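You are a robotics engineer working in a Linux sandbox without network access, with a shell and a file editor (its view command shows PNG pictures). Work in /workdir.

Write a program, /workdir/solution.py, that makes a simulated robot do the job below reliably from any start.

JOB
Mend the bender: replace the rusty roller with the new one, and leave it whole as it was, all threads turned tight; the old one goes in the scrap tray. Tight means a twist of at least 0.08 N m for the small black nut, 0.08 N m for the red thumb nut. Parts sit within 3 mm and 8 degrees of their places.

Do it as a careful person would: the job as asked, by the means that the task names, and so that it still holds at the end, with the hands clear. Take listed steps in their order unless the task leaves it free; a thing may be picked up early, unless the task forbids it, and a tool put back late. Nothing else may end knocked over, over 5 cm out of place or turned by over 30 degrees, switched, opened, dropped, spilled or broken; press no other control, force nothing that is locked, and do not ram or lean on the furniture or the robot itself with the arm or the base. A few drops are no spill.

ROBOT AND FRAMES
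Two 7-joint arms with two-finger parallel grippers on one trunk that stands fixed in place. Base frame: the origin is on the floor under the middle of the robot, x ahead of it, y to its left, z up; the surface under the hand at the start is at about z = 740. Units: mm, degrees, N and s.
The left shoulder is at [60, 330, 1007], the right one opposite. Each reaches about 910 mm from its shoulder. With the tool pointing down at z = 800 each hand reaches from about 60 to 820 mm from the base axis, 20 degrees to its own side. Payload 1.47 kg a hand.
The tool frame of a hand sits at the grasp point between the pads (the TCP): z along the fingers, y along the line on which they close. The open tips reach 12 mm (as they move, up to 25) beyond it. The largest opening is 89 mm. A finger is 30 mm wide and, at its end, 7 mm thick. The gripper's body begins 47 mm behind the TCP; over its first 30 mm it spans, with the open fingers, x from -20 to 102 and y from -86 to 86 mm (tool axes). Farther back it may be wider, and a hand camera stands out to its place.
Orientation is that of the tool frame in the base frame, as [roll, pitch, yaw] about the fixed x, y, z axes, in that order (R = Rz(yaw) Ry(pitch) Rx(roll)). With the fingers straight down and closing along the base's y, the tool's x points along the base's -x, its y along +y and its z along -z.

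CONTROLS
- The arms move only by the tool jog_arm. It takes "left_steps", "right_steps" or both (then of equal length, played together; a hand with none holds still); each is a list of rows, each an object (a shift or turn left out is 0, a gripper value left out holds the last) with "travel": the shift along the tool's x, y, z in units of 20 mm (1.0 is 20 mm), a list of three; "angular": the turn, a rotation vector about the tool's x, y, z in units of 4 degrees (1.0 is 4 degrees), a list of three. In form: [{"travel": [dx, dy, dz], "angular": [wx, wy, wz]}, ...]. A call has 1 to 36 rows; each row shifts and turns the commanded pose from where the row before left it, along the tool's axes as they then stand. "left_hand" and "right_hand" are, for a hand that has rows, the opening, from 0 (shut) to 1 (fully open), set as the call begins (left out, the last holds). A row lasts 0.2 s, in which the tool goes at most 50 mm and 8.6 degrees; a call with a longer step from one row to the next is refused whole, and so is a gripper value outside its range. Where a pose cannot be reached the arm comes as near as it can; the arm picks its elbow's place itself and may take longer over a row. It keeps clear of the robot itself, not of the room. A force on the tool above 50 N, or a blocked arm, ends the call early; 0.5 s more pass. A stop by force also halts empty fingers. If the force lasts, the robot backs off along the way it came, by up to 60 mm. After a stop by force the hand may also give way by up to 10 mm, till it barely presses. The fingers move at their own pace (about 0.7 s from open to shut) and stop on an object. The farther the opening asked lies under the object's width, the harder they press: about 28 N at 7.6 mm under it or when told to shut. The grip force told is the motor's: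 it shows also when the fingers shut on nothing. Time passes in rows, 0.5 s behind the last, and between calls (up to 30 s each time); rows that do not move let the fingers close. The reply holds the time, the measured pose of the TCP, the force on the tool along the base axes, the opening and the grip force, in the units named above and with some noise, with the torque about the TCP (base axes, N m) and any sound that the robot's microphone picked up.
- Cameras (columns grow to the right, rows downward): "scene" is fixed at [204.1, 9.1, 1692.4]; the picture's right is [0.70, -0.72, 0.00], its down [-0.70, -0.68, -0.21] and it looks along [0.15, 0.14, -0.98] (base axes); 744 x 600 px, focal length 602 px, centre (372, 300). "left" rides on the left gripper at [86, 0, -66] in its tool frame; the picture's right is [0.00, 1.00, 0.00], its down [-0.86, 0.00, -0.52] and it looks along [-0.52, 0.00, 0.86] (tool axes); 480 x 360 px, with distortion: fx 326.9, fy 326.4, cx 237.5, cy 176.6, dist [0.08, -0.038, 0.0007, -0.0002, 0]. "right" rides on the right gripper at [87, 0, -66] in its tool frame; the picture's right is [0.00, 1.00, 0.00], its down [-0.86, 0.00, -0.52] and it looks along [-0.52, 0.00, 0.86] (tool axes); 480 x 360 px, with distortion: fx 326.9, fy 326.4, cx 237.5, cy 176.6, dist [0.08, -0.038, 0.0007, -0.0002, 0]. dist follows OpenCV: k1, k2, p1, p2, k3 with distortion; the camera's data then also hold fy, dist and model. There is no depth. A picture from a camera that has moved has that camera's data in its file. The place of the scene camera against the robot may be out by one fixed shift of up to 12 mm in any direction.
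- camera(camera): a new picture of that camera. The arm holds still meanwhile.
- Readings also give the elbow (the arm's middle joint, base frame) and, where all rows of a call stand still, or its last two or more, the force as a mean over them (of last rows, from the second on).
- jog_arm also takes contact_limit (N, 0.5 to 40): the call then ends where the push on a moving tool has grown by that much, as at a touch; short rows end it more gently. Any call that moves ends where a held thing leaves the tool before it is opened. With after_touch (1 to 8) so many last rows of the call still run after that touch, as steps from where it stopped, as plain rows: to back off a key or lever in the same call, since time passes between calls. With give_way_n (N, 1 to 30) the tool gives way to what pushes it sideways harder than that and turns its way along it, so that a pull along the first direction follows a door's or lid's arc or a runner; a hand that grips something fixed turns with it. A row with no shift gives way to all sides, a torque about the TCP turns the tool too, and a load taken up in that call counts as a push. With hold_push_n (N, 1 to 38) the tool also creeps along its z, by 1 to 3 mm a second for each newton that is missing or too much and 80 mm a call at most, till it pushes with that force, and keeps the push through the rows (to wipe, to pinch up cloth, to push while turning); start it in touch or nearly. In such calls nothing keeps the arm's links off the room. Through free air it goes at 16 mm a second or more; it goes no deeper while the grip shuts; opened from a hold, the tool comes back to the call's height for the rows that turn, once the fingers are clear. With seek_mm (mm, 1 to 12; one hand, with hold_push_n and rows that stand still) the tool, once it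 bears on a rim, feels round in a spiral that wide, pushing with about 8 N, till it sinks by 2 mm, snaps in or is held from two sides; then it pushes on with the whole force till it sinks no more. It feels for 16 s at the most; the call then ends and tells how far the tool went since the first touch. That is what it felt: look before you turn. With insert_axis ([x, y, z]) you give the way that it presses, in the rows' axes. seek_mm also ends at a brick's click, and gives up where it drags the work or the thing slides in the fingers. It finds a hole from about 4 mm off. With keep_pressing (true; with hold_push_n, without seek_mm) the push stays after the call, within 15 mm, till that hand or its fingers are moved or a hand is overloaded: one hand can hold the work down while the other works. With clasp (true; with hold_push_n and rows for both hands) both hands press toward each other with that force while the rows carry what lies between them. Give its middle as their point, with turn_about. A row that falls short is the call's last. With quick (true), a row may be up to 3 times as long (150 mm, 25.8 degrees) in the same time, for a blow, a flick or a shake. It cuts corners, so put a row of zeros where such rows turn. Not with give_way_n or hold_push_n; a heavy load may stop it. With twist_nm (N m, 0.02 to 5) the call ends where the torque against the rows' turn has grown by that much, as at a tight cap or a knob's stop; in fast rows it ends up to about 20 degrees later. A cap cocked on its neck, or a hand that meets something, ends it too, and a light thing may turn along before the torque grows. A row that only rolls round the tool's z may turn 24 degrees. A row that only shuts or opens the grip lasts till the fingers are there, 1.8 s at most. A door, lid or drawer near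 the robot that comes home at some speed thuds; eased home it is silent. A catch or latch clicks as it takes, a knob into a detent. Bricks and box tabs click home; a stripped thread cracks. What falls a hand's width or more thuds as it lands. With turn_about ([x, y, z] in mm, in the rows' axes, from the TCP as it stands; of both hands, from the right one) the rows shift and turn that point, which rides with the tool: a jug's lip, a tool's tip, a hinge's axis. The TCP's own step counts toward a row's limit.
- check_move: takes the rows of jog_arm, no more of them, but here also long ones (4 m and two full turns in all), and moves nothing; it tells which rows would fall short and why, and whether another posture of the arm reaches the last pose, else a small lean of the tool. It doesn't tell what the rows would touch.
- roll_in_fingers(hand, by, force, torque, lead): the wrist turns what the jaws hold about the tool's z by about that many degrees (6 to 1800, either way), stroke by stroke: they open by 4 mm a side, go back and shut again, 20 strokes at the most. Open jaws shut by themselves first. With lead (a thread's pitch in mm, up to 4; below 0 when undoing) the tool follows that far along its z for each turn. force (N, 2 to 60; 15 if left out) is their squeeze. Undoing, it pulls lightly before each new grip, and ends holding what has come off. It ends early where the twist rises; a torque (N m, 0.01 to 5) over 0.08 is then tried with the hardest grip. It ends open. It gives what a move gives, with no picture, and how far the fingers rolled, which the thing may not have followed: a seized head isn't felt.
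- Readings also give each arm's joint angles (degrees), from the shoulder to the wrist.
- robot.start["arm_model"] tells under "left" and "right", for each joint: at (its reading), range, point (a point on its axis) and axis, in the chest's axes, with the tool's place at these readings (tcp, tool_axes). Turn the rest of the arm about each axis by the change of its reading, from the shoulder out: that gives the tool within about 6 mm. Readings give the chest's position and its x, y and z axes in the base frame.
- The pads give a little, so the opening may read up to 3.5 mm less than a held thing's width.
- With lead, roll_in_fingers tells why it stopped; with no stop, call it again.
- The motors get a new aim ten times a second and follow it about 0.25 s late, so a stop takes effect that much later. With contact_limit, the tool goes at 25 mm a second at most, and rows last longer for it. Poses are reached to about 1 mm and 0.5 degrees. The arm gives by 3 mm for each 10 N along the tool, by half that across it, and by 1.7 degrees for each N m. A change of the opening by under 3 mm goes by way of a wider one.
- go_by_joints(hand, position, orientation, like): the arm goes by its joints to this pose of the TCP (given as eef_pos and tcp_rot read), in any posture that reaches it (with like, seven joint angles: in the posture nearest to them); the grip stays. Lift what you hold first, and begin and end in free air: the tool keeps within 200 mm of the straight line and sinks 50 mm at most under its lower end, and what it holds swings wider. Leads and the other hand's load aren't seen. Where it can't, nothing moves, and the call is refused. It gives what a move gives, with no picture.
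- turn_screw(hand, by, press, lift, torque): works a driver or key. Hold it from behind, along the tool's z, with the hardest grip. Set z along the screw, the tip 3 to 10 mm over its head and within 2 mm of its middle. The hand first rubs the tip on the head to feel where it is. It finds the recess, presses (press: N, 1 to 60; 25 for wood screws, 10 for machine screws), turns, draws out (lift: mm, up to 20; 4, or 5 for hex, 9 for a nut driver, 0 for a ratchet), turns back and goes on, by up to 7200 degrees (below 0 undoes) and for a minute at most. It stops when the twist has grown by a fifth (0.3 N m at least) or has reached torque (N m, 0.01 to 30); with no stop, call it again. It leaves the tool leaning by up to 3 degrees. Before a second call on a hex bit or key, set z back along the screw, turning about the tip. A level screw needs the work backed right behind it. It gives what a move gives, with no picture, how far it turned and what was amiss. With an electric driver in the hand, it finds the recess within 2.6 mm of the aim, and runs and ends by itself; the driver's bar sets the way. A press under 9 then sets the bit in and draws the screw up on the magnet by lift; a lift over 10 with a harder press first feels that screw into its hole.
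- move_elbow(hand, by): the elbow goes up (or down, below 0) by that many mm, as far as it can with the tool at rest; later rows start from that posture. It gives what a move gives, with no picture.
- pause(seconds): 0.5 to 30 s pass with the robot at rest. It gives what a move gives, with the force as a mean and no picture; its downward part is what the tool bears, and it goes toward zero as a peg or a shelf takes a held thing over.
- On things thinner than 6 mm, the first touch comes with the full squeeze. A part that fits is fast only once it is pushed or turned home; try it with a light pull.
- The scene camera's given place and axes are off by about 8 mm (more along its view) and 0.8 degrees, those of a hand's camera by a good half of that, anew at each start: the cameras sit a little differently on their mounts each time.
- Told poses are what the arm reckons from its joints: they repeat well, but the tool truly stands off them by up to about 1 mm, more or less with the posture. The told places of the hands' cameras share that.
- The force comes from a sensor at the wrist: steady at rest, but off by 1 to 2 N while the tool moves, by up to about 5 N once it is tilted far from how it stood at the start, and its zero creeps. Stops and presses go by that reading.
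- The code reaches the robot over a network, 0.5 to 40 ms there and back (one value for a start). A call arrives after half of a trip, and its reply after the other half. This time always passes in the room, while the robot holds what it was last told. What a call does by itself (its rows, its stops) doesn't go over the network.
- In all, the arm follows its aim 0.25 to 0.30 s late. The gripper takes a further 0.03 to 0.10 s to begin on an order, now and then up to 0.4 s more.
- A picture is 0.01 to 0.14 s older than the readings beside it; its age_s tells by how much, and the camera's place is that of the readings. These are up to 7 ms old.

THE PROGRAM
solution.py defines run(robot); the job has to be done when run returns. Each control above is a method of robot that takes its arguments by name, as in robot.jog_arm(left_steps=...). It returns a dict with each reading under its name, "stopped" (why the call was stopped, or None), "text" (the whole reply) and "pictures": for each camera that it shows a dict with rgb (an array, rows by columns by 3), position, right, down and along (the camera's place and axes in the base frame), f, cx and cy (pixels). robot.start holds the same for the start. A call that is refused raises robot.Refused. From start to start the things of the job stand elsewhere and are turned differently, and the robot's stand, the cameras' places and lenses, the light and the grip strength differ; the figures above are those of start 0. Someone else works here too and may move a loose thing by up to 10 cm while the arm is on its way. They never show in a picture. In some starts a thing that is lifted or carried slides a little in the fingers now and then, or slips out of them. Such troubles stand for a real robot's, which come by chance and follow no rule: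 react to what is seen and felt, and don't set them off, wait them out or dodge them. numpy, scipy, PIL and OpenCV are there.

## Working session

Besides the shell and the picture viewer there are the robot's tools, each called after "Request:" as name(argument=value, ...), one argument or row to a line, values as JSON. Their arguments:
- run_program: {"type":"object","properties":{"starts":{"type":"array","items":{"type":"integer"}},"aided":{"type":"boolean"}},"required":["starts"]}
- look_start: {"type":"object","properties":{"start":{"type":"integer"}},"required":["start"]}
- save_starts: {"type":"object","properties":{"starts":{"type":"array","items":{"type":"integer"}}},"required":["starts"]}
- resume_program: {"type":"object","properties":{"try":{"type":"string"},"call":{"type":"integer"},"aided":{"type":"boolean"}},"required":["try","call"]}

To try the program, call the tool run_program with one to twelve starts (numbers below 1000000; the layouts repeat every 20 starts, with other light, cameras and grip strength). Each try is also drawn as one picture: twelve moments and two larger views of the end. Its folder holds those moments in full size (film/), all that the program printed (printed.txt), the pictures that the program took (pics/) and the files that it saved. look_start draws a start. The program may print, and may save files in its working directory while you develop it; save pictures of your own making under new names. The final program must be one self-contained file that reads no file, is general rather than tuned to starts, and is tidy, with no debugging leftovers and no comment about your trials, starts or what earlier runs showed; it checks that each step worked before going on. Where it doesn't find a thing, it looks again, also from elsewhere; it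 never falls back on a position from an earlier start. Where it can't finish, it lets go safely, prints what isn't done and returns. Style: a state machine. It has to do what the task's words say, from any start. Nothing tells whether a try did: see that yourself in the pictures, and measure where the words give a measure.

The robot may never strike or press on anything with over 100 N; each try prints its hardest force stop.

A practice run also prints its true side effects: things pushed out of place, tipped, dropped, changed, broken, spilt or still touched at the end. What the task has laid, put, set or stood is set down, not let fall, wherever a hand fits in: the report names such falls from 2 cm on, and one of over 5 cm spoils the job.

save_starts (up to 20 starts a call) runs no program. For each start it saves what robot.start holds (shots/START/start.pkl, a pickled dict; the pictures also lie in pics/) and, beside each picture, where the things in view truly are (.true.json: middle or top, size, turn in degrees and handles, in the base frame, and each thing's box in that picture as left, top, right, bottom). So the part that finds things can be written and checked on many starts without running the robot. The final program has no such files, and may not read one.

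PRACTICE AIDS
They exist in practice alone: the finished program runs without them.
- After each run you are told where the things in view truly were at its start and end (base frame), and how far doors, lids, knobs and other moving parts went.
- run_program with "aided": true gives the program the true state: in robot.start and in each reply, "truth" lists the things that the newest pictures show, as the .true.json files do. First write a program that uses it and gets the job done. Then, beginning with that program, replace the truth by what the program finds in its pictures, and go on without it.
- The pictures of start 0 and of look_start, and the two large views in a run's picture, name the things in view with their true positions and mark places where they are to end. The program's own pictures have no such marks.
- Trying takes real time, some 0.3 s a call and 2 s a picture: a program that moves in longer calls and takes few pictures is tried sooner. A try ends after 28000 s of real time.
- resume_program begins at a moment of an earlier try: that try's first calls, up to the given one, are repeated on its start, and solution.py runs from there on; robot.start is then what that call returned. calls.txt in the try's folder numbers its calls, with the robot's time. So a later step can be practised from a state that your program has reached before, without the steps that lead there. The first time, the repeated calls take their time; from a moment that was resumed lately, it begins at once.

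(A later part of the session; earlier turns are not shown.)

```bash
cd /workdir; cat src/c_view.py src/d_fit.py
```

```text
# ---------------------------------------------------------------- seeing

SIGHT_STEPS = np.geomspace(0.8, 110.0, 26)
FINGER_HULLS = np.array([[[16, -0.5, 1], [16, 8, 1], [16, -0.5, -45], [16, 11, -45]],
                         [[16, 2, -16], [16, 15, -16], [20, 4, -70], [20, 32, -70]]])


def tip_reach(opening):
    """How far the fingertips stand beyond the TCP."""
    return float(np.interp(opening, [0, 20, 40, 60, 75, 89], [24.2, 25.0, 23.7, 20.8, 17.0, 11.8]))


def hues(rgb):
    """Redness, blueness and lightness of a picture, on a scale of logarithms."""
    level = np.log(cv2.GaussianBlur(np.asarray(rgb, np.float32), (0, 0), 1) + 8)
    return np.stack([level[..., 0] - level[..., 1], level[..., 2] - level[..., 1], level.mean(-1)], -1)


def wood_hue(rgb):
    """The commonest warm hue in a picture from above the table."""
    pairs = hues(rgb)[..., :2].reshape(-1, 2)
    counts, reds, blues = np.histogram2d(*pairs.T, bins=40, range=[(0.05, 0.85), (-0.9, -0.1)])
    i, j = np.unravel_index(ndimage.gaussian_filter(counts, 1).argmax(), counts.shape)
    return np.array([reds[i:i + 2].mean(), blues[j:j + 2].mean()])


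class View:
    """One picture of the hand camera. Its mount, a pose in the camera's axes, corrects the told place."""

    def __init__(self, picture, hand, opening, mount, wood):
        self.rgb = np.asarray(picture['rgb'], np.float32)
        self.smooth = cv2.GaussianBlur(self.rgb, (0, 0), 0.6)
        axes = np.c_[picture['right'], picture['down'], picture['along']]
        self.told = pose_of(picture['position'], Rotation.from_matrix(axes).as_matrix())
        self.focus = np.array([picture['f'], picture.get('fy', picture['f'])])
        self.centre = np.array([picture['cx'], picture['cy']])
        self.lens = np.array(picture.get('dist', np.zeros(5)), float)
        self.hand, self.mount = hand, mount
        self.clear = np.zeros(self.rgb.shape[:2], np.uint8)
        self.clear[4:-4, 4:-4] = 1
        for side in (-1, 1):
            for hull in FINGER_HULLS:
                corners = (hull + [0, opening / 2, tip_reach(opening)]) * [1, side, 1]
                corners = self.project(carry(hand, np.vstack([corners, corners * [-1, 1, 1]])))
                cv2.fillConvexPoly(self.clear, cv2.convexHull(corners.round().astype(np.int32)), 0)
        self.masks = self.colours(wood)

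    @property
    def camera(self):
        return self.told @ self.mount

    def project(self, points, camera=None):
        camera = self.camera if camera is None else camera
        local = (points - camera[:3, 3]) @ camera[:3, :3]
        x, y = np.moveaxis(np.clip(local[..., :2] / np.maximum(local[..., 2:], 1), -1.2, 1.2), -1, 0)
        k1, k2, p1, p2, k3 = self.lens
        rr = x * x + y * y
        bulge = 1 + rr * (k1 + rr * (k2 + rr * k3))
        u = x * bulge + 2 * p1 * x * y + p2 * (rr + 2 * x * x)
        v = y * bulge + 2 * p2 * x * y + p1 * (rr + 2 * y * y)
        return np.stack([u, v], -1) * self.focus + self.centre

    def sample(self, image, pixels):
        pixels = np.asarray(pixels, np.float32)
        return cv2.remap(image, pixels[..., 0], pixels[..., 1], cv2.INTER_LINEAR,
                         borderMode=cv2.BORDER_REPLICATE)

    def colours(self, wood):
        """Masks by colour, judged against the hue of the table's wood."""
        redness, blueness, light = np.moveaxis(hues(self.rgb), -1, 0)
        redness, blueness = redness - wood[0], blueness - wood[1]
        woody = (redness > -0.12) & (redness < 0.16) & (blueness > -0.14) & (blueness < 0.1)
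        light = light - np.median(light[woody] if woody.sum() > 500 else light)
        lit = light > -1.35
        masks = {'bare': woody & (light > -0.65),
                 'green': (redness < -0.27) & (blueness < 0.17) & (blueness > -0.3) & lit,
                 'yellow': blueness < -0.33,
                 'red': (redness > 0.33) & (blueness > 0.06),
                 'rust': (redness > 0.15) & (redness < 0.5) & (np.abs(blueness) < 0.14) & (light < -0.2),
                 'pale': (redness < 0.03) & (redness > -0.45) & (blueness > 0.13) & (blueness < 0.55) & lit}
        return {name: (mask * self.clear).astype(np.float32) for name, mask in masks.items()}

    def shows(self, pixels):
        height, width = self.clear.shape
        u, v = np.moveaxis(pixels.round().astype(int), -1, 0)
        return self.clear[np.clip(v, 0, height - 1), np.clip(u, 0, width - 1)] > 0


def hidden(points, eye, bodies):
    """Which points the bodies, pairs of blocks and pose, hide from the eye."""
    sight = eye - points
    sight /= np.linalg.norm(sight, axis=1, keepdims=True)
    trail = points[:, None] + sight[:, None] * SIGHT_STEPS[:, None]
    covered = np.zeros(len(points), bool)
    for blocks, pose in bodies:
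        local = carry(np.linalg.inv(pose), trail)
        for block in blocks:
            if not block.hole:
                covered |= (block.distance(local) < -0.25).any(1)
    return covered


def outline_in(view, blocks, pose, others=()):
    """The edge points of a body that a view shows: in the body's axes, as pixels, and their normals."""
    eye = view.camera[:3, 3]
    edges = [block.edges(carry(np.linalg.inv(pose), eye)) for block in blocks]
    local, ways = (np.vstack(part) for part in zip(*edges))
    points = carry(pose, local)
    pixels = view.project(points)
    along = view.project(carry(pose, local + 0.1 * ways)) - pixels
    keep = view.shows(pixels)
    keep[keep] = ~hidden(points[keep], eye, [(blocks, pose), *others])
    along = along[keep] / np.maximum(np.linalg.norm(along[keep], axis=1, keepdims=True), 1e-9)
    return local[keep], pixels[keep], along[:, ::-1] * [1, -1]


def edges_near(view, pixels, normals, reach):
    """Along each normal, the offset in pixels of the best edge within reach, and its strength."""
    offsets = np.arange(-reach - 1, reach + 1.01, 0.5)
    across = pixels[:, None] + normals[:, None] * offsets[:, None]
    sideways = (normals[:, ::-1] * [1, -1])[:, None]
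    profile = sum(view.sample(view.smooth, across + side * sideways) for side in (-1.2, 0, 1.2)) / 3
    slope = np.linalg.norm(profile[:, 2:] - profile[:, :-2], axis=2)
    slope *= 8 / np.sqrt(profile.mean((1, 2))[:, None] + 4)
    left, here, right = slope[:, :-2], slope[:, 1:-1], slope[:, 2:]
    offsets = offsets[2:-2]
    merit = np.sqrt(here) * ((here >= left) & (here > right)) / (1 + (offsets / reach) ** 2)
    rows, best = np.arange(len(pixels)), merit.argmax(1)
    a, b, c = left[rows, best], here[rows, best], right[rows, best]
    offset = offsets[best] + np.clip(0.25 * (c - a) / np.maximum(2 * b - a - c, 1e-6), -0.5, 0.5)
    return offset, b * (merit[rows, best] > 0)


MOUNT_SLACK = np.array([5.0, 5.0, 5.0, 0.4, 0.4, 0.4])
ARM_SLACK = 0.35
CLEAR_EDGE = 7.0


def fit(views, blocks, pose, slack, others=(), reaches=(4, 2.5, 1.5), calibrate=False):
    """Move a body till its outline lies on the edges in the views.

    slack tells how far it may plausibly be off along and about its own axes, 0 holding it fast.
    With calibrate the camera's mount is solved for too, and set in the views.
    Returns the pose and the share of the outline that lies on an edge.
    """
    count = len(views)
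    spread = np.r_[slack, MOUNT_SLACK * calibrate, np.full(3 * count, ARM_SLACK * (count > 1))]
    free = np.flatnonzero(spread)
    state = np.zeros(len(spread))
    state[6:12] = np.r_[views[0].mount[:3, 3],
                        Rotation.from_matrix(views[0].mount[:3, :3]).as_rotvec(degrees=True)]

    def placed(state, index):
        return shifted(nudged(pose, state[:6]), state[12 + 3 * index:15 + 3 * index])

    def misses(state, index, local, targets, normals):
        camera = views[index].told @ nudged(np.eye(4), state[6:12])
        pixels = views[index].project(carry(placed(state, index), local), camera)
        return ((pixels - targets) * normals).sum(1)

    hits = []
    for reach in reaches:
        matches = []
        for index, view in enumerate(views):
            local, pixels, normals = outline_in(view, blocks, placed(state, index), others)
            if len(local):
                offset, strength = edges_near(view, pixels, normals, reach)
                matches.append(((index, local, pixels + normals * offset[:, None], normals), strength))
        for _ in range(3):
            stiffness = np.diag(spread[free] ** -2.0)
            pull = -stiffness @ state[free]
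            hits = []
            for match, strength in matches:
                miss = misses(state, *match)
                slopes = np.zeros((len(miss), len(free)))
                for column, entry in enumerate(free):
                    if entry < 12 or (entry - 12) // 3 == match[0]:
                        moved = state + 0.01 * (np.arange(len(state)) == entry)
                        slopes[:, column] = (misses(moved, *match) - miss) / 0.01
                weight = np.minimum(strength / 20, 1) ** 2 / (1 + (3 * miss / reach) ** 2)
                stiffness += slopes.T @ (slopes * weight[:, None])
                pull -= slopes.T @ (miss * weight)
                hits.extend((np.abs(miss) < 0.8) & (strength > CLEAR_EDGE))
            state[free] += np.linalg.solve(stiffness, pull)
        if calibrate:
            for view in views:
                view.mount = nudged(np.eye(4), state[6:12])
    return nudged(pose, state[:6]), float(np.sum(hits)) / max(len(hits), 30)


def best_shift(view, pixels, normals, radius):
    """The shift in pixels that lays an outline best on the picture's edges, and how well it then lies."""
    if len(pixels) < 12:
        return np.zeros(2), 0.0
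    every = max(1, len(pixels) // 160)
    pixels, normals = pixels[::every], normals[::every]
    steps = np.arange(-radius, radius + 1.0)
    shifts = np.stack(np.meshgrid(steps, steps), -1).reshape(-1, 2)
    at = pixels + shifts[:, None]
    before, after = view.sample(view.smooth, at - normals), view.sample(view.smooth, at + normals)
    slope = np.linalg.norm(after - before, axis=2) * 8 / np.sqrt((before + after).mean(2) / 2 + 4)
    merit = (slope / (slope + 25)).mean(1)
    return shifts[merit.argmax()], float(merit.max())


def slide_onto_edges(view, blocks, pose, leeway, others=()):
    """Slide a body sideways, by up to leeway, to where it fits best. Returns the pose and its merit."""
    local, pixels, normals = outline_in(view, blocks, pose, others)
    if len(local) < 12:
        return pose, 0.0
    middle = carry(pose, local.mean(0))
    scale = (view.project(middle + np.eye(3)[:2]) - view.project(middle)).T
    radius = int(np.clip(leeway * np.linalg.norm(scale, 2), 1, 22))
    shift, merit = best_shift(view, pixels, normals, radius)
    return shifted(pose, np.r_[np.linalg.lstsq(scale, shift, rcond=None)[0], 0]), merit


def calibrated(views, blocks, pose, others):
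    """Fit a body and the camera's mount to views from several sides, starting from a rough pose."""
    slid = [slide_onto_edges(view, blocks, pose, 14, others)[0] for view in views]
    system = np.vstack([np.c_[np.eye(2), -view.camera[:2, :2]] for view in views])
    shifts = np.linalg.lstsq(system, np.concatenate([(each - pose)[:2, 3] for each in slid]), rcond=None)[0]
    for view in views:
        view.mount = nudged(view.mount, [*shifts[2:], 0, 0, 0, 0])
    return fit(views, blocks, shifted(pose, [*shifts[:2], 0]), [5, 5, 0, 0, 0, 3], others,
               (8, 6, 4, 3, 2, 1.5), calibrate=True)


def colour_share(view, thing, pose, others=()):
    """How much of the top of a thing's lowest block has the thing's colour."""
    block = thing.blocks[0]
    ring = block.outline - block.normals * min(3.0, block.corner / 3 + 2)
    points = carry(pose, np.c_[ring, np.full(len(ring), block.high)])
    pixels = view.project(points)
    keep = view.shows(pixels) & ~hidden(points, view.camera[:3, 3], others)
    if keep.sum() < 6:
        return 0.0
    return float(view.sample(view.masks[thing.colour], pixels[keep][None]).mean())


def settle(view, thing, pose, leeway, turns=(0,), others=(), slack=None):
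    """Fit a thing that stands near pose, trying the given turns about its middle. Returns pose and score."""
    if slack is None:
        slack = [3, 3, 0, 0, 0, 4 if thing.period else 0]

    def spun(pose, angle):
        return pose @ upright(*thing.middle, angle) @ pose_of(-thing.middle)

    if thing.period == 90 and len(thing.blocks) > 1:
        pose, _ = slide_onto_edges(view, thing.blocks[:2] + thing.blocks[3:], pose, leeway, others)
        pose, _ = fit([view], thing.blocks[:2] + thing.blocks[3:], pose, [3, 3, 0, 0, 0, 0],
                      [(thing.blocks[2:3], pose), *others], (2.5, 1.5))
        options = [spun(pose, angle) for angle in range(-45, 45, 3)]
        pose = max(options, key=lambda option: best_shift(
            view, *outline_in(view, thing.blocks[2:3], option, others)[1:], 0)[1])
    else:
        options = [slide_onto_edges(view, thing.blocks, spun(pose, angle), leeway, others) for angle in turns]
        pose = max(options, key=lambda option: option[1])[0]
    pose, share = fit([view], thing.blocks, pose, slack, others, (2.5, 1.5, 1.5))
    return pose, share * min(1.0, colour_share(view, thing, pose, others) / 0.6)


class Ground:
    """A level square of the room as a grid, onto which pictures are laid."""

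    def __init__(self, middle, half, cell):
        steps = np.arange(-half, half + cell / 2, cell)
        self.points = np.stack(np.meshgrid(middle[0] + steps, middle[1] + steps, indexing='ij'), -1)
        self.cell = cell

    def lay(self, view, level, image):
        pixels = view.project(np.dstack([self.points, np.full(self.points.shape[:2], level)]))
        return view.sample(image, pixels) * view.shows(pixels)

    def at(self, grid, points):
        index = np.round((np.asarray(points)[..., :2] - self.points[0, 0]) / self.cell).astype(int)
        index = np.clip(index, 0, len(grid) - 1)
        return grid[index[..., 0], index[..., 1]]

    def distance_to(self, mask):
        return ndimage.distance_transform_edt(~mask) * self.cell if mask.any() else np.full(mask.shape, 1e3)

    def large_patches(self, mask, size):
        """The convex hulls of those patches of a mask that are longer than size."""
        hulls = np.zeros(mask.shape, np.uint8)
        for contour in cv2.findContours(mask.astype(np.uint8), cv2.RETR_EXTERNAL, cv2.CHAIN_APPROX_SIMPLE)[0]:
            sides = np.array(cv2.minAreaRect(contour)[1]) * self.cell
            if sides.max() > size and sides.min() > size / 3:
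                cv2.fillConvexPoly(hulls, cv2.convexHull(contour), 1)
        return hulls > 0


def likely_places(view, thing, level, near, within, count=5):
    """Upright poses at which a patch of the thing's colour and size shows, the likeliest first."""
    block = thing.blocks[0]
    size = block.core.max() + block.corner
    ground = Ground(near, within + size + 10, max(1.5, size / 20, within / 200))
    patch = ground.lay(view, level + block.high, view.masks[thing.colour])
    steps = np.arange(-math.ceil(1.5 * size / ground.cell + 8), 0) * ground.cell
    steps = np.r_[steps, 0, -steps[::-1]]
    around = np.stack(np.meshgrid(steps, steps, [block.high / 2], indexing='ij'), -1)[:, :, 0]
    yaws = np.arange(0, 180, 10) if block.core.max() > 0 else [0]
    merits = []
    for yaw in yaws:
        beyond = block.distance(around @ turn('z', yaw) + np.r_[block.middle, 0])
        inner, outer = beyond < 0, (beyond > 4) & (beyond < 12)
        merits.append(cv2.filter2D(patch, -1, inner / inner.sum() - outer / outer.sum(),
                                   borderType=cv2.BORDER_CONSTANT))
    merit, which = np.max(merits, 0), np.argmax(merits, 0)
    merit[np.linalg.norm(ground.points - near[:2], axis=2) > within] = 0
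    poses = []
    while len(poses) < count and merit.max() > 0.22:
        cell = np.unravel_index(merit.argmax(), merit.shape)
        at = ground.points[cell]
        poses.append(upright(*at, level, yaws[which[cell]]) @ pose_of(np.r_[-block.middle, 0]))
        merit[np.linalg.norm(ground.points - at, axis=2) < size] = 0
    return poses


def sightings(view, thing, level, near, within, others=()):
    """Poses of a thing standing at that level, with their scores, the best first."""
    turns = [0]
    if thing.blocks[0].core.max() > 0:
        turns = [side + angle for side in range(0, int(thing.period), 180) for angle in (-6, -3, 0, 3, 6)]
    found = [settle(view, thing, pose, 7, turns, others)
             for pose in likely_places(view, thing, level, near, within)]
    return sorted(found, key=lambda sighting: -sighting[1])
```

```bash
cd /workdir; cat src/e_hand.py src/f_bench.py
```

```text
# ---------------------------------------------------------------- moving

FULL_OPENING = 88.8
ROW_TURN = 7.5
WRIST_MIDDLE, WRIST_RANGE = -162.0, 148.0
CAMERA_PLACE, CAMERA_WAY = np.array([86.0, 0.0, -66.0]), np.array([-0.5165, 0.0, 0.8562])
CAMERA_DOWN = 31.0


class Setback(Exception):
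    """A step did not work; the job goes on from what is then seen and felt."""


def stance_of(pose, yaw_near):
    """A hand's pose as x, y, z, a yaw near the given one, and its swing away from straight down."""
    down = pose[:3, 2]
    axis = np.cross([0, 0, -1], down)
    swing = axis * math.atan2(np.linalg.norm(axis), -down[2]) / max(np.linalg.norm(axis), 1e-9)
    level = Rotation.from_rotvec(-swing).as_matrix() @ pose[:3, :3]
    yaw = yaw_near + wrap(yaw_of(level) + 180 - yaw_near)
    return np.r_[pose[:3, 3], yaw, np.degrees(level.T @ swing)[:2]]


def pose_at(stance):
    return nudged(pose_of(stance[:3], hand_axes(stance[3])), [0, 0, 0, *stance[4:], 0])


def between(start, end, shift, angle):
    """Poses from one stance to another, at most shift and angle apart, the first left out."""
    count = max(np.linalg.norm((end - start)[:3]) / shift, np.linalg.norm((end - start)[3:]) / angle)
    return [pose_at(stance) for stance in np.linspace(start, end, max(1, math.ceil(count)) + 1)[1:]]


def rows_along(poses):
    steps = [np.linalg.inv(before) @ after for before, after in zip(poses, poses[1:])]
    return [{'travel': (step[:3, 3] / 20).tolist(),
             'angular': (Rotation.from_matrix(step[:3, :3]).as_rotvec(degrees=True) / 4).tolist()}
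            for step in steps]


def camera_aimed_at(point, distance, yaw, lean=0.0):
    axes = hand_axes(yaw, lean)
    return pose_of(point - axes @ (CAMERA_PLACE + distance * CAMERA_WAY), axes)


def hand_skin(opening):
    """Points on the fingers and on the gripper's body, in the tool's axes."""
    tip, points = tip_reach(opening), []
    for half, inner, outer, back in [(15, 0, 7, 0), (15, 0, 8, 8), (16, 1, 14, 18), (16, 2, 16, 36),
                                     (20, 4, 32, 62)]:
        points += [(x, side * (opening / 2 + y), tip - back)
                   for x in np.linspace(-half, half, 7) for y in (inner, outer) for side in (-1, 1)]
    half = max(opening / 2 + 42, 55)
    points += [(x, y, -47) for x in np.linspace(-20, 102, 7) for y in np.linspace(-half, half, 7)]
    points += [(*(60 * heading(angle)[:2]), -110) for angle in range(0, 360, 30)]
    return np.array(points)


class Hand:
    """One arm with its gripper. It keeps the last readings and the pose it was last sent to."""

    def __init__(self, robot, side):
        self.robot, self.side = robot, side
        self.reply = robot.start
        self.model = robot.start['arm_model'][side]
        self.shoulder = np.add(robot.start['chest position'], self.model['point'][0])
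        self.aim = self.pose

    def read(self, name):
        return self.reply[f'{self.side}_{name}']

    @property
    def pose(self):
        return pose_of(self.read('eef_pos'), Rotation.from_euler('xyz', self.read('tcp_rot'), degrees=True).as_matrix())

    @property
    def opening(self):
        return self.read('opening')

    @property
    def stance(self):
        return stance_of(self.aim, self.bearing(self.aim[:3, 3]) + WRIST_MIDDLE - self.read('joint angles')[6])

    def bearing(self, point):
        return math.degrees(math.atan2(point[1] - self.shoulder[1], point[0] - self.shoulder[0]))

    def stance_for(self, pose):
        return stance_of(pose, self.bearing(pose[:3, 3]) + WRIST_MIDDLE)

    def wrist_allows(self, pose):
        return abs(self.stance_for(pose)[3] - self.bearing(pose[:3, 3]) - WRIST_MIDDLE) < WRIST_RANGE

    def reaches(self, pose, spare=12.0):
        """Whether the arm gets to a pose, with some reach to spare."""
        farther = shifted(pose, spare * heading(self.bearing(pose[:3, 3])))
        rows = rows_along([self.aim, *between(self.stance, self.stance_for(farther), 150, 40)])
        return self.wrist_allows(pose) and 'short' not in self.robot.check_move(**{f'{self.side}_steps': rows})['text']

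    def holds(self, part):
        return self.read('finger_force') > 5 and -3.5 < self.opening - part.width < 2.5

    def use(self, control, **arguments):
        """Call one of the controls that move the arm by themselves. Returns why it stopped, or ''."""
        self.reply = getattr(self.robot, control)(hand=self.side, **arguments)
        self.aim = self.pose
        return self.reply['stopped'] or ''

    def jog(self, rows, opening=None, **options):
        if opening is not None:
            options[f'{self.side}_hand'] = min(opening / FULL_OPENING, 1.0)
        self.reply = self.robot.jog_arm(**{f'{self.side}_steps': rows}, **options)
        return self.reply['stopped'] or ''

    def grip(self, opening):
        self.jog([{}], opening)

    def move(self, goal, shift=40.0, angle=ROW_TURN, rest=0, **options):
        """Go straight to a pose or a stance, in rows of that size. Returns why it stopped short, or ''."""
        end = self.stance_for(goal) if goal.ndim == 2 else goal
        poses = between(self.stance, end, shift, angle)
        rows = rows_along([self.aim, *poses]) + [{}] * rest
        for first in range(0, len(rows), 36):
            stopped = self.jog(rows[first:first + 36], **options)
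            if stopped:
                self.aim = self.pose
                return stopped
        miss = self.pose[:3, 3] - end[:3]
        if {'give_way_n', 'hold_push_n'} & set(options):
            self.aim = self.pose
        elif np.linalg.norm(miss) > 4 or np.abs(self.pose - poses[-1])[:3, :3].max() > 0.06:
            self.aim = self.pose
            return 'the arm fell short'
        else:
            self.aim = shifted(poses[-1], 0.3 * miss)
        return ''

    def go(self, goal, **options):
        """A move that is meant to meet nothing."""
        stopped = self.move(goal, **options)
        if stopped:
            raise Setback(stopped.split(';')[0])

    def pose_with(self, joints):
        """The pose of the tool at these joint angles."""
        pose = pose_of(self.reply['chest position'], np.transpose(self.reply['chest axes']))
        for axis, point, angle in zip(self.model['axis'], self.model['point'], joints - self.model['at']):
            rotation = Rotation.from_rotvec(np.multiply(axis, angle), degrees=True).as_matrix()
            pose = pose @ pose_of(point - rotation @ point, rotation)
        return pose @ pose_of(self.model['tcp'], np.transpose(self.model['tool_axes']))

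    def go_by_joints(self, joints):
        pose = self.pose_with(joints)
        self.use('go_by_joints', position=pose[:3, 3].tolist(), like=joints.tolist(),
                 orientation=Rotation.from_matrix(pose[:3, :3]).as_euler('xyz', degrees=True).tolist())


# ---------------------------------------------------------------- the bench

TABLE_LEVEL = 740.0
LEAFLET_RISE = 2.76
LEAFLET_HEIGHT = 265.0


class Bench:
    """What is known of the table and of the things on it."""

    def __init__(self):
        self.level = TABLE_LEVEL
        self.bender, self.tray = make_bender(), make_tray()
        self.rusty, self.new = make_roller('rusty roller', 'rust'), make_roller('new roller', 'pale')
        self.crank, self.spacer, self.nut = make_crank(), make_spacer(), make_nut()
        self.things = [self.bender, self.tray, self.rusty, self.new, self.crank, self.spacer, self.nut]
        self.goal = [self.new, self.crank, self.spacer, self.nut]
        self.stack = []
        self.crank_yaw = 0.0
        self.ground = Ground((500, 0), 640, 4.0)
        self.bare = np.zeros(self.ground.points.shape[:2], bool)
        self.to_leaflet = np.full(self.bare.shape, 1e3)

    @property
    def post(self):
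        return self.bender.pose[:3, 3]

    def on_post(self, part, yaw, height=None):
        return upright(*self.post[:2], self.level + (part.seat if height is None else height), yaw)

    def is_home(self, part):
        return abs(part.pose[2, 3] - self.level - part.seat) < 2.5 or part is self.nut

    def move_bender(self, pose):
        for part in self.stack:
            part.pose = shifted(part.pose, pose[:3, 3] - self.post)
        self.bender.pose = pose

    def bodies(self, *but):
        return [thing.body for thing in self.things if thing.place != 'lost' and thing not in but]

    def chart(self, views):
        """Note where the views show bare wood, and where the leaflet stands."""
        bare, pale = (np.max([self.ground.lay(view, self.level, view.masks[colour]) for view in views], 0) > 0.5
                      for colour in ('bare', 'pale'))
        self.bare = ndimage.binary_opening(ndimage.binary_closing(bare))
        behind = self.ground.points[..., 0] > self.post[0] + 70
        leaflet = self.ground.large_patches(ndimage.binary_closing(pale & behind & ~self.bare, iterations=2), 200)
        self.to_leaflet = np.where(leaflet, -np.cumsum(leaflet, 0) * self.ground.cell,
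                                   self.ground.distance_to(leaflet))

    def clearance(self, points, *but):
        """How near points come to the leaflet and to the known things."""
        height = points[..., 2] - self.level
        nearest = np.maximum(self.ground.at(self.to_leaflet, points) + height / LEAFLET_RISE,
                             height - LEAFLET_HEIGHT).min()
        for blocks, pose in self.bodies(*but):
            local = carry(np.linalg.inv(pose), points)
            nearest = min(nearest, *(block.distance(local).min() for block in blocks if not block.hole))
        return nearest

    def shows_bare(self, view, pose, part):
        """Whether a view shows nothing but wood where a part is to stand."""
        points = self.ground.points[::1, ::1].reshape(-1, 2)
        points = np.c_[points, np.full(len(points), self.level)]
        points = points[np.linalg.norm(points - pose[:3, 3], axis=1) < 120]
        points = points[part.blocks[0].distance(carry(np.linalg.inv(pose), points)) < 12]
        pixels = view.project(points)
        keep = view.shows(pixels) & ~hidden(points, view.camera[:3, 3], self.bodies())
        return keep.sum() < 10 or view.sample(view.masks['bare'], pixels[keep][None]).mean() > 0.6

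    def strike_out(self, point):
        self.bare &= np.linalg.norm(self.ground.points - point[:2], axis=2) > 25

    def free_places(self, part):
        """Poses on bare wood where a part can wait, near the bender and away from the table's edge first."""
        room = self.ground.distance_to(~self.bare)
        inland = self.ground.distance_to(~self.ground.large_patches(self.bare, 300))
        away = np.linalg.norm(self.ground.points - self.post[:2], axis=2)
        cost = away - np.minimum(room, 60) + 1.5 * np.maximum(120 - inland, 0)
        cost[(room < 36) | (away > 300)] = np.inf
        cells = sorted(zip(*np.nonzero(np.isfinite(cost[::3, ::3]))), key=lambda cell: cost[::3, ::3][cell])
        for cell in cells:
            for yaw in self.crank_yaw + np.array([0, 45, -45, 90]):
                pose = upright(*self.ground.points[::3, ::3][cell], self.level, yaw) @ upright(-part.hold[0], 0, 0)
                if self.ground.at(room, carry(pose, part.skin)).min() > 15:
                    yield pose
```

```bash
cd /workdir; cat src/g_job.py; cat dev/wrap.py; cat dev/build.sh; ls dev runs
```

```text
# ---------------------------------------------------------------- the job

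SURE = 0.35             # least score of a thing in a close view
OVERVIEW = 510.0        # height of the camera over the table for a wide view
CRUISE = 46.0           # least height over the table at which the hand or its load goes sideways
PLAY = 14.0             # how much wider than a part the fingers open
GUIDE_NUT_WIDTH = 15.5
GUIDE_TWIST, NUT_TWIST = 0.11, 0.2
PECKS = [np.zeros(3)] + [radius * heading(angle) for radius, step in [(0.9, 60), (1.8, 45)]
                         for angle in range(0, 360, step)]
MOST_SETBACKS, MOST_STEPS = 20, 150


class Job:
    """The state machine. Each state is a method that returns the next state."""

    def __init__(self, robot):
        self.robot = robot
        self.left, self.hand = Hand(robot, 'left'), Hand(robot, 'right')
        self.bench = Bench()
        self.mount, self.wood = np.eye(4), None
        self.overview = []
        self.part = None                    # the thing that the next state works on
        self.held, self.grasp = None, None  # the part in the fingers, and its pose in the tool's axes
        self.good_grasp = False
        self.nut_level = None               # height of the shut fingers on the tight thumb nut
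        self.guides_tight = self.nut_tight = False
        self.setbacks = 0

    def run(self):
        state = self.park_left_arm
        for _ in range(MOST_STEPS):
            try:
                state = state()
            except (Setback, self.robot.Refused) as setback:
                print(f'{state.__name__}: {setback}')
                self.setbacks += 1
                state = self.recover if self.setbacks < MOST_SETBACKS else self.give_up
            if state is None:
                return
        self.give_up()

    # ------------------------------------------------------------ looking

    def look(self):
        picture = self.robot.camera(camera='right')['pictures']['right']
        if self.wood is None:
            self.wood = wood_hue(picture['rgb'])
        if self.held:
            self.held.pose = self.hand.pose @ self.grasp
        return View(picture, self.hand.pose, self.hand.opening, self.mount, self.wood)

    def look_from(self, pose):
        self.travel(pose)
        return self.look()

    def look_down_at(self, x, y, height=OVERVIEW):
        point = np.array([x, y, self.bench.level])
        return self.look_from(self.choose(camera_aimed_at(point, height, yaw, CAMERA_DOWN)
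                                          for yaw in (-180, self.hand.bearing(point) - 180, -90)))

    def look_at_post(self):
        """A view from where the hand is. It also tells anew where the bender stands against the arm."""
        view, bender = self.look(), self.bench.bender
        pose, share = fit([view], bender.blocks, bender.pose, [1.5, 1.5, 0, 0, 0, 0.3], self.bench.bodies(bender))
        if share > SURE:
            self.bench.move_bender(pose)
        return view

    def seen_on_post(self, view, part, heights):
        """The pose and score of a part on the post, with its foot near one of these heights."""
        bench, others = self.bench, self.bench.bodies(part)
        yaws = np.arange(-180, 180, 4) % part.period if part.period else [0]
        options = [bench.on_post(part, bench.crank_yaw + wrap(yaw, part.period or 360), height)
                   for yaw in np.unique(yaws) for height in heights]
        pose = max(options, key=lambda option: best_shift(
            view, *outline_in(view, part.blocks, option, others)[1:], 1)[1])
        pose, share = fit([view], part.blocks, pose, [0.4, 0.4, 1, 0, 0, 3 * bool(part.period)], others)
        return pose, share * min(1.0, colour_share(view, part, pose, others) / 0.6)

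    def seen_in_hand(self, view):
        """The pose in the tool's axes of the held part, and its score."""
        part = self.held
        pose, _ = slide_onto_edges(view, part.blocks, view.hand @ self.grasp, 5)
        pose, share = fit([view], part.blocks, pose, [2, 2, 0, 0, 0, 0], reaches=(2.5, 1.5, 1.5))
        return np.linalg.inv(view.hand) @ pose, share

    def sees(self, view, thing, leeway=12):
        """Whether a loose thing shows about where it was; its pose is brought up to date."""
        turns = range(-12, 13, 4) if thing.period else [0]
        pose, score = settle(view, thing, thing.pose, leeway, turns, self.bench.bodies(thing))
        if score > SURE:
            thing.pose = pose
        return score > SURE

    # ------------------------------------------------------------ getting about

    def skin(self, opening=None):
        skin = hand_skin(self.hand.opening if opening is None else opening)
        return np.vstack([skin, carry(self.grasp, self.held.skin)]) if self.held else skin

    def choose(self, poses, opening=None, margin=8.0, but=()):
        """The first of some poses of the hand that is in reach and clear, or else the clearest."""
        skin, tight = self.skin(opening), []
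        for pose in filter(self.hand.wrist_allows, poses):
            clearance = self.bench.clearance(carry(pose, skin), self.held, *but)
            if clearance < margin:
                tight.append((clearance, pose))
            elif self.hand.reaches(pose):
                return pose
        for clearance, pose in sorted(tight, key=lambda option: -option[0]):
            if clearance > -6 and self.hand.reaches(pose):
                return pose
        raise Setback('no clear pose of the hand is in reach')

    def travel(self, goal, opening=None):
        """Go up, across and down to a pose, as low as the things on the way allow."""
        hand, bench = self.hand, self.bench
        start, end = hand.stance, hand.stance_for(goal)
        skin = self.skin(max(hand.opening, opening or 0))
        depth = max(stance[2] - carry(pose_at(stance), skin)[:, 2].min() for stance in (start, end))

        def ways():
            for height in np.arange(CRUISE, 400, 8):
                first, last = (np.r_[stance[:2], max(stance[2], bench.level + depth + height), stance[3:]]
                               for stance in (start, end))
                yield [first, last]
                yield [first, np.r_[first[:3], last[3:]], last]
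                yield [first, np.r_[last[:3], first[3:]], last]

        def is_clear(way):
            poses = [pose for a, b in zip(way, way[1:]) for pose in between(a, b, 10, 8)]
            return bench.clearance(np.array([carry(pose, skin) for pose in poses]), self.held) > 5

        near = gap(start, end) < 6 and np.abs(start - end)[3:].max() < 10
        way = [] if near else next(filter(is_clear, ways()), None)
        if way is None:
            raise Setback('no clear way')
        shift = 25 if self.held else 40
        for stance in way:
            if np.abs(stance - hand.stance).max() > 1 and np.abs(stance - end).max() > 1:
                hand.go(stance, shift=shift)
        hand.go(end, shift=shift, rest=2, opening=opening)
        if self.held and not hand.holds(self.held):
            raise Setback(f'the {self.held.name} has left the fingers')

    def grip_of(self, part, pose, lean=0.0):
        """The pose of the hand that holds a part which stands at that pose."""
        tips = carry(pose, [part.hold[0], 0, part.hold[1] + 10 * math.tan(math.radians(abs(lean)))])
        axes = hand_axes(yaw_of(pose), lean)
        return pose_of(tips - axes[:, 2] * tip_reach(part.width), axes)

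    def grips_of(self, part):
        """The ways to take a part where it is, the best first."""
        turns = np.arange(0, 360, part.period or 30)
        turns = sorted(turns + (yaw_of(part.pose) if part.period else self.bench.crank_yaw),
                       key=lambda yaw: abs(wrap(yaw - self.bench.crank_yaw)))
        return [self.grip_of(part, upright(*part.pose[:3, 3], yaw)) for yaw in turns]

    def close_on(self, part, grip):
        """Go down round a part, shut the fingers, and learn how it sits in them."""
        hand = self.hand
        hand.go(grip, shift=4, contact_limit=5)
        hand.grip(0)
        if not hand.holds(part):
            hand.grip(part.width + PLAY)
            raise Setback(f'the fingers did not close on the {part.name}')
        yaw = yaw_of(hand.pose) + 180
        if part.period == 360:
            yaw += 180 * round(wrap(yaw_of(part.pose) - yaw) / 180)
        self.held, self.grasp = part, np.linalg.inv(hand.pose) @ upright(*part.pose[:3, 3], yaw)
        self.grasp[1, 3] = 0
        grasp, share = self.seen_in_hand(self.look())
        self.good_grasp = share > SURE
        if self.good_grasp:
            self.grasp = grasp

    def let_go(self, place):
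        part, hand = self.held, self.hand
        part.place, part.pose = place, hand.pose @ self.grasp
        self.held = None
        hand.grip(part.width + PLAY)

    def set_down(self, grip, place, level):
        """Lower the held part till it bears on what is under the grip, let go, and look from above."""
        part, hand = self.held, self.hand
        stopped = hand.move(raised(grip, -5), shift=1.6, contact_limit=2.5)
        if not hand.holds(part) or hand.pose[2, 3] > grip[2, 3] + 12:
            raise Setback(f'the {part.name} did not get down: {stopped}')
        self.let_go(place)
        part.pose = upright(*part.pose[:2, 3], level, yaw_of(part.pose))
        hand.go(raised(hand.aim, 40), shift=15, rest=2)
        if not self.sees(self.look(), part):
            part.place = 'lost'

    # ------------------------------------------------------------ states: getting ready

    def park_left_arm(self):
        left = self.left
        if left.read('elbow')[2] < left.shoulder[2] + 235:
            left.use('move_elbow', by=300)
        joints = np.array(left.read('joint angles'))
        parked = np.array([joints[0], 0, 12 - joints[0], 70, 0, 35, joints[6]])
        try:
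            left.go_by_joints(parked)
        except self.robot.Refused:
            left.go_by_joints((joints + parked) / 2)
            left.go_by_joints(parked)
        if gap(left.pose[:3, 3], left.pose_with(parked)[:3, 3]) > 30:
            raise Setback('the left arm is not out of the way')
        return self.find_bender

    def find_bender(self):
        bench, bender = self.bench, self.bench.bender
        self.hand.go(raised(self.hand.aim, bench.level + 400 - self.hand.aim[2, 3]), opening=FULL_OPENING)
        for x, y in [(440, 0), (440, 200), (600, 0), (440, -200), (600, 200), (600, -200)]:
            found = sightings(self.look_down_at(x, y), bender, bench.level, np.array([x, y]), 350)
            if found and found[0][1] > 0.3:
                bender.place, bender.pose = 'table', found[0][0]
                bench.stack = [bench.rusty, bench.crank, bench.spacer, bench.nut]
                bench.crank_yaw = yaw_of(bender.pose) - 90
                for part in bench.stack:
                    part.place, part.pose = 'post', bench.on_post(part, bench.crank_yaw)
                return self.survey
        raise Setback('the bender is not to be seen')

    def survey(self):
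        x, y = self.bench.post[:2]
        self.overview = [self.look_down_at(x + ahead, y + aside) for ahead, aside in [(20, 180), (130, 0), (20, -150)]]
        self.bench.chart(self.overview)
        return self.measure_bender

    def measure_bender(self):
        """Place the bender exactly, and with it the table's level and the camera on its mount."""
        bench, bender, hand = self.bench, self.bench.bender, self.hand
        views = []
        for x, y, distance, yaw in [(0, 30, 200, -235), (-15, -20, 250, -170), (0, 20, 200, -10),
                                    (20, 0, 270, -70), (0, -10, 180, -90)]:
            pose = camera_aimed_at(bench.post + [x, y, 45], distance, yaw)
            views.append(self.look_from(self.choose(raised(pose, rise) for rise in (0, 30, 60))))
        blocks = bender.blocks + [block.lifted(bench.nut.seat) for block in bench.nut.blocks]
        others = bench.bodies(bender, bench.nut)
        pose, share = calibrated(views, blocks, bender.pose, others)
        if share < 0.45:
            raise Setback('the views of the bender do not agree')
        bench.move_bender(pose)
        self.nut_level = self.feel_nut()
        bench.level = self.nut_level - tip_reach(0) - bench.nut.seat - bench.nut.height
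        pose, _ = fit(views, blocks, raised(pose, bench.level - pose[2, 3]), [3, 3, 0, 0, 0, 1], others,
                      (3, 2, 1.5), calibrate=True)
        bench.move_bender(pose)
        self.mount = views[0].mount
        for view in self.overview:
            view.mount = self.mount
        bench.chart(self.overview)
        pose, score = self.seen_on_post(views[-2], bench.crank, [bench.crank.seat])
        if score > SURE:
            bench.crank.pose, bench.crank_yaw = pose, yaw_of(pose)
        hand.grip(FULL_OPENING)
        return self.decide

    def feel_nut(self):
        """The height of the hand when its shut fingers rest on the thumb nut."""
        bench, hand = self.bench, self.hand
        top = bench.post + [0, 0, bench.nut.seat + bench.nut.height + tip_reach(0)]
        touch = pose_of(top, hand_axes(-90))
        self.travel(raised(touch, 16), opening=0)
        if not hand.move(raised(touch, -8), shift=1.2, contact_limit=2):
            raise Setback('the thumb nut is not to be felt')
        level = hand.pose[2, 3]
        hand.go(raised(touch, 20))
        return level

    # ------------------------------------------------------------ states: what next

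    def wanted(self):
        """The part that is to go on the post next, if it is time for one."""
        bench = self.bench
        ready = self.guides_tight and bench.rusty.place == 'tray' and self.stack_is_right()
        return bench.goal[len(bench.stack)] if ready and len(bench.stack) < len(bench.goal) else None

    def stack_is_right(self):
        stack = self.bench.stack
        return stack == self.bench.goal[:len(stack)] and all(map(self.bench.is_home, stack))

    def decide(self):
        bench = self.bench
        if self.held is bench.rusty and bench.tray.place != 'lost':
            return self.scrap
        if self.held:
            return self.put_on if self.held is self.wanted() and self.good_grasp else self.put_aside
        self.hand.use('move_elbow', by=200)
        self.part = next((thing for thing in bench.things if thing.place == 'lost'), None)
        if self.part:
            return self.search
        if not self.stack_is_right():
            self.part = bench.stack[-1]
            return self.unscrew if self.part is bench.nut else self.take
        if bench.rusty.place != 'tray':
            self.part = bench.rusty
            return self.take
        if not self.guides_tight:
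            return self.tighten_guides
        self.part = self.wanted()
        if self.part:
            return self.take
        return self.inspect if self.nut_tight else self.screw_on

    def recover(self):
        """After a setback: find out what the fingers hold, and get clear of the work."""
< truncated lines 313-387 >
...nch.on_post(part, yaw_of(pose) if score > SURE else yaw_of(before), height)
            elif not self.sees(self.look(), part):
                part.place = 'lost'
                return self.decide
            grip = min(self.grips_of(part), key=lambda option: np.abs(option - grip)[:3, :3].max())
            if gap(grip[:3, 3], hand.aim[:3, 3]) < 3 and np.abs(grip - hand.aim)[:3, :3].max() < 0.1:
                break
        hand.go(raised(grip, hand.aim[2, 3] - grip[2, 3] - 5))
        self.close_on(part, grip)
        return self.lift

    def lift(self):
        part, bench, hand = self.held, self.bench, self.hand
        rise = 12
        if part in bench.stack:
            bench.stack.remove(part)
            rise = bench.level + POST_TOP + 7 - (hand.pose @ self.grasp)[2, 3]
        part.place = 'hand'
        hand.go(raised(hand.aim, max(rise, 1)), shift=5, contact_limit=15)
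        return self.decide

    def unscrew(self):
        bench, hand, nut = self.bench, self.hand, self.bench.nut
        self.nut_tight = False
        self.grip_nut(-90)
        for _ in range(6):
            if 'come off' in hand.use('roll_in_fingers', by=-1080, lead=-1.0):
                self.held, self.grasp = nut, self.grasp_of_nut
                return self.lift
        raise Setback('the thumb nut does not come off')

    def grip_nut(self, yaw):
        bench, nut = self.bench, self.bench.nut
        self.travel(raised(self.grip_of(nut, upright(*nut.pose[:3, 3], yaw)), 30), nut.width + PLAY)
        self.look_at_post()
        grip = self.grip_of(nut, upright(*nut.pose[:3, 3], yaw))
        self.hand.go(raised(grip, 22))
        self.close_on(nut, grip)
        self.grasp_of_nut, self.held = self.grasp, None

    def put_aside(self):
        part, bench = self.held, self.bench
        opening, to_hand = part.width + PLAY, np.linalg.inv(self.grasp)
        spare = hand_skin(opening + 16)
        places = (pose for pose in bench.free_places(part)
                  if bench.clearance(np.vstack([carry(self.grip_of(part, pose), spare), carry(pose, part.skin)]),
                                     part) > 10)
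        grip = self.choose((pose @ to_hand for pose in itertools.islice(places, 40)), opening)
        view = self.look_from(raised(grip, 30))
        if not bench.shows_bare(view, grip @ self.grasp, part):
            bench.strike_out(carry(grip @ self.grasp, part.middle))
            return self.put_aside
        self.set_down(grip, 'loose', bench.level)
        return self.decide

    def scrap(self):
        bench, tray, roller = self.bench, self.bench.tray, self.held
        floor = bench.level + TRAY_FLOOR
        for _ in range(4):
            middle = tray.pose[:3, 3]
            outward = self.hand.bearing(middle) - 180
            grips = []
            for lean in (0, 12, 22, 32, 42):
                for side in (0, 25, -25, 50, -50):
                    grip = pose_of([0, 0, 0], hand_axes(outward + side, lean))
                    foot = (grip @ self.grasp)[:3, 3]
                    lowest = carry(grip @ self.grasp, roller.skin)[:, 2].min()
                    grips.append(shifted(grip, [middle[0] - foot[0], middle[1] - foot[1], floor - lowest]))
            grip = self.choose(grips, but=[tray])
            view = self.look_from(raised(grip, 60))
            if not self.sees(view, tray, 20):
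                found = sightings(view, tray, bench.level, middle, 140, bench.bodies(tray))
                if not found or found[0][1] < SURE:
                    tray.place = 'lost'
                    return self.decide
                tray.pose = found[0][0]
            if gap(tray.pose[:3, 3], middle) < 12:
                break
        self.hand.go(raised(grip, 22), shift=4, contact_limit=4)
        self.set_down(grip, 'tray', floor)
        return self.decide

    def tighten_guides(self):
        bench, hand = self.bench, self.hand
        for guide in GUIDES:
            nut = carry(bench.bender.pose, [*guide, GUIDE_NUT_FOOT + 1.5 + tip_reach(GUIDE_NUT_WIDTH)])
            radial = math.degrees(math.atan2(*(nut - bench.post)[1::-1]))
            yaw = min((radial, radial - 180), key=lambda angle: abs(wrap(angle + 90)))
            start, end = (pose_of(nut, hand_axes(yaw + angle)) for angle in (12, -12))
            self.travel(raised(start, 25), GUIDE_NUT_WIDTH + 10)
            for _ in range(40):
                hand.go(start, shift=4, contact_limit=6)
                hand.grip(0)
                if abs(hand.opening - GUIDE_NUT_WIDTH) > 3:
                    hand.grip(GUIDE_NUT_WIDTH + 10)
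                    raise Setback('the fingers did not close on a small black nut')
                stopped = hand.move(end, angle=1, twist_nm=GUIDE_TWIST)
                hand.grip(GUIDE_NUT_WIDTH + 10)
                if 'torque' in stopped:
                    break
            else:
                raise Setback('a small black nut does not get tight')
        self.guides_tight = True
        return self.decide

    def put_on(self):
        part, bench, hand = self.held, self.bench, self.hand
        yaw = bench.crank_yaw
        if part is bench.crank:
            yaw += wrap(yaw_of(bench.new.pose) - yaw, 90)
        height = THREAD_START if part is bench.nut else part.seat

        def grip_at(height):
            return bench.on_post(part, yaw, height) @ np.linalg.inv(self.grasp)

        if not hand.wrist_allows(grip_at(height)):
            self.good_grasp = False
            return self.decide
        self.travel(grip_at(POST_TOP + 7))
        view = self.look_at_post()
        grasp, share = self.seen_in_hand(view)
        if share < SURE or np.linalg.norm((grasp - self.grasp)[:3, 3]) > 1.0:
            self.good_grasp = False
            raise Setback(f'the {part.name} has slid in the fingers')
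        self.grasp = grasp
        hand.go(grip_at(POST_TOP + 2.5), shift=2)
        goal = grip_at(height)
        for peck in PECKS:
            if peck.any():
                hand.go(shifted(goal, peck + [0, 0, hand.pose[2, 3] - goal[2, 3] + 2.5]), shift=1.5)
            for limit in (7, 11):
                before = hand.pose[2, 3]
                hand.move(raised(hand.aim, goal[2, 3] - 1.5 - hand.aim[2, 3]), shift=1.5, give_way_n=1, contact_limit=limit)
                if not hand.holds(part):
                    raise Setback(f'the {part.name} has left the fingers')
                if hand.pose[2, 3] < goal[2, 3] + 1.5:
                    return self.start_thread if part is bench.nut else self.leave_on_post
        raise Setback(f'the {part.name} does not go on the post')

    def leave_on_post(self):
        part, bench, hand = self.held, self.bench, self.hand
        self.let_go('lost')
        hand.go(raised(hand.aim, 40), shift=15, rest=2)
        pose, score = self.seen_on_post(self.look_at_post(), part, [part.seat])
        if score > SURE:
            part.place, part.pose = 'post', pose
            bench.stack.append(part)
        return self.decide

    def start_thread(self):
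        """Turn the thumb nut under a light push till it no longer lifts off."""
        bench, hand, nut = self.bench, self.hand, self.bench.nut
        for _ in range(4):
            here = hand.stance
            last = hand.bearing(here) + WRIST_MIDDLE - WRIST_RANGE + 10
            hand.move(np.r_[here[:3], last, 0, 0], hold_push_n=4)
            here = hand.stance
            if hand.move(here + [0, 0, 3.5, 0, 0, 0], shift=0.5, contact_limit=4):
                self.let_go('post')
                nut.pose = bench.on_post(nut, 0, THREAD_START - 0.5)
                bench.stack.append(nut)
                return self.screw_on
            hand.move(here, shift=0.7, contact_limit=4)
            hand.grip(nut.width + PLAY)
            hand.go(here + [0, 0, 0, 240, 0, 0])
            hand.grip(0)
        raise Setback('the thumb nut does not take to its thread')

    def screw_on(self):
        bench, hand, nut = self.bench, self.hand, self.bench.nut
        self.grip_nut(-40)
        for _ in range(6):
            if 'torque' in hand.use('roll_in_fingers', by=1800, lead=1.0, torque=NUT_TWIST):
                break
        else:
            raise Setback('the thumb nut does not get tight')
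        nut.pose = bench.on_post(nut, 0)
        hand.go(raised(hand.aim, 25), shift=15)
        if self.feel_nut() > self.nut_level + 1.5:
            print('the thumb nut binds before it is home')
            return self.unscrew
        self.grip_nut(-60)
        here = hand.stance
        self.nut_tight = 'torque' in hand.move(here - [0, 0, 0, 15, 0, 0], angle=0.5, twist_nm=NUT_TWIST)
        hand.grip(nut.width + PLAY)
        hand.go(raised(hand.aim, 30), shift=15)
        return self.decide

    # ------------------------------------------------------------ states: the end

    def inspect(self):
        bench = self.bench
        self.travel(camera_aimed_at(bench.post + [0, -20, 50], 200, -20), FULL_OPENING)
        pose, score = self.seen_on_post(self.look_at_post(), bench.crank, [bench.crank.seat])
        print('crank', score, yaw_of(pose))
        return self.withdraw

    def withdraw(self):
        self.travel(pose_of(self.bench.post + [-60, -100, 330], hand_axes(-90)), FULL_OPENING)
        print('The bender is mended and the rusty roller is in the scrap tray.')

    def give_up(self):
        print('Not done')


def run(robot):
    Job(robot).run()


# ======================= development wrapper (not part of the final program)
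import builtins, pickle, time, traceback
_out = open('out.txt', 'w')
def _log(*a): builtins.print(*a, file=_out, flush=True)
def print(*a):
    _log('!!', *a); builtins.print(str(' '.join(map(str, a)))[:130])
np.set_printoptions(precision=2, suppress=True, linewidth=200)
class _Spy:
    def __init__(s, robot):
        s.r = robot; s.start = robot.start; s.Refused = robot.Refused; s.last = robot.start; s.log = []; s.T = {}; s.state = ''; s.n = 0; s.job = None
        s.note(robot.start)
    def note(s, r):
        for t in r.get('truth', []):
            o = s.T.get(t['name'])
            if 'centre' in t and 'yaw' in t and not any(k in t['name'] for k in ('blue', 'black', 'brass')):
                if o and (np.abs(np.subtract(o['centre'], t['centre'])).max() > 1 or abs(o['yaw'] - t['yaw']) > 2 or abs(o['tilt'] - t['tilt']) > 2):
                    _log('      TRUTH', t['name'], t['centre'], t['yaw'], 'tilt', t['tilt'], t['foot_top_z'])
                    s.T[t['name']] = t
                elif not o: s.T[t['name']] = t
    def __getattr__(s, name):
        def call(**kw):
            r = getattr(s.r, name)(**kw); s.n += 1
            if name == 'camera':
                j = s.job
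                belief = {t.name: (t.place, None if t.pose is None else t.pose.copy()) for t in j.bench.things}
                belief.update(mount=j.mount.copy(), wood=j.wood, level=j.bench.level, grasp=None if j.grasp is None else j.grasp.copy(), held=j.held and j.held.name)
                s.log.append((s.state, kw['camera'], r, {k: v for k, v in s.last.items() if k not in ('pictures', 'truth', 'arm_model')}, belief))
                _log('   #%d pic %d' % (s.n, len(s.log) - 1))
            elif name != 'check_move':
                s.last = r
                h = kw.get('hand') or ('left' if 'left_steps' in kw else 'right')
                opts = {k: (round(v, 2) if isinstance(v, float) else v) for k, v in kw.items() if not k.endswith('steps') and k not in ('hand', 'position', 'orientation', 'like')}
                rpy = r[h + '_tcp_rot']; st = stance_of(pose_of(r[h + '_eef_pos'], Rotation.from_euler('xyz', rpy, degrees=True).as_matrix()), -130)
                extra = [l for l in r['text'].split('\n') if any(k in l for k in ('leant', 'ound', 'short', 'rolled', 'out of'))]
                _log('   #%d %s %s t%.0f' % (s.n, name[:4], len(kw.get(h + '_steps', [])), r['time_s']), st.round(1), 'F', r[h + '_force'], 'Mz', r[h + '_moment'][2], 'op', r[h + '_opening'], 'J7', r[h + '_joint angles'][6], opts or '', (r['stopped'] or '')[:75], extra or '')
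            elif 'short' in r['text']: _log('   #%d check' % s.n, r['text'][-110:])
            s.note(r)
            return r
        return call
def _trace(cls, name, show=None):
    f = getattr(cls, name)
    def g(self, *a, **k):
        if show is None:
            self.robot.state = name; _log('STATE', name, self.part and self.part.name, 'cpu %.0f' % time.process_time())
            try: return f(self, *a, **k)
            except (Setback, self.robot.Refused): raise
            except Exception: _log(traceback.format_exc()); raise
        r = f(self, *a, **k); _log('     ', name, show(self, a, r)); return r
    g.__name__ = name
    setattr(cls, name, g)
def _p(p): return '%s yaw %.1f tilt %.1f' % (p[:3, 3], yaw_of(p), tilt_of(p))
for _n in 'park_left_arm find_bender survey measure_bender recover search take lift unscrew put_aside scrap tighten_guides put_on leave_on_post start_thread screw_on inspect withdraw give_up turn_crank stand_up'.split():
    if hasattr(Job, _n): _trace(Job, _n)
_trace(Job, 'seen_on_post', lambda s, a, r: '%s %s q %.2f' % (a[1].name, _p(r[0]), r[1]))
_trace(Job, 'seen_in_hand', lambda s, a, r: '%s %s (was %s) q %.2f' % (s.held.name, r[0][:3, 3], s.grasp[:3, 3], r[1]))
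_trace(Job, 'look_at_post', lambda s, a, r: _p(s.bench.bender.pose))
def _spy_fn(name, show):
    f = globals()[name]
    def g(*a, **k):
        r = f(*a, **k)
        if traceback.extract_stack(limit=2)[0].name != '<listcomp>' and traceback.extract_stack(limit=2)[0].name != 'sightings': _log('     ', name, show(a, r))
        return r
    globals()[name] = g
_spy_fn('settle', lambda a, r: '%s %s q %.2f' % (a[1].name, _p(r[0]), r[1]))
_spy_fn('sightings', lambda a, r: a[1].name + ' ' + '; '.join('%s q %.2f' % (p[:3, 3].round(), q) for p, q in r[:4]))
_spy_fn('calibrated', lambda a, r: '%s q %.2f mount %s' % (_p(r[0]), r[1], a[0][0].mount[:3, 3]))
def run(robot):
    spy = _Spy(robot); spy.job = job = Job(spy)
    try: job.run()
    finally:
        pickle.dump(spy.log, open('log.pkl', 'wb')); _log('END cpu %.0f setbacks %d' % (time.process_time(), job.setbacks))
cd /workdir; cat src/*.py > solution.py; [ "$1" = final ] || cat dev/wrap.py >> solution.py; python3 -c "import solution" && rm -f out.txt; wc -l solution.py
dev:
base.py
base2.py
base3.py
build.sh
cam.py
data.py
dims.py
e1.py
e10.py
e11.py
e12.py
e2.py
e3.py
e4.py
e5.py
e6.py
e7.py
e8.py
e9.py
fk.py
lay.py
lib.py
m014.pkl
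s1.py
sheet.py
t1.py
t2.py
t3.py
t4.py
t5.py
t6.py
t7.py
wrap.py

runs:
002_start0
003_start0
004_start0
005_start0
006_start0
007_start0
008_start0
009_start0
010_start0
011_start0
012_start0
013_start0
013_start1
013_start13
013_start3
014_start0
014_start1
014_start11
014_start13
014_start15
014_start2
014_start3
014_start4
014_start6
014_start8
015_start0
015_start1
015_start11
015_start15
015_start4
015_start8
016_start0
```

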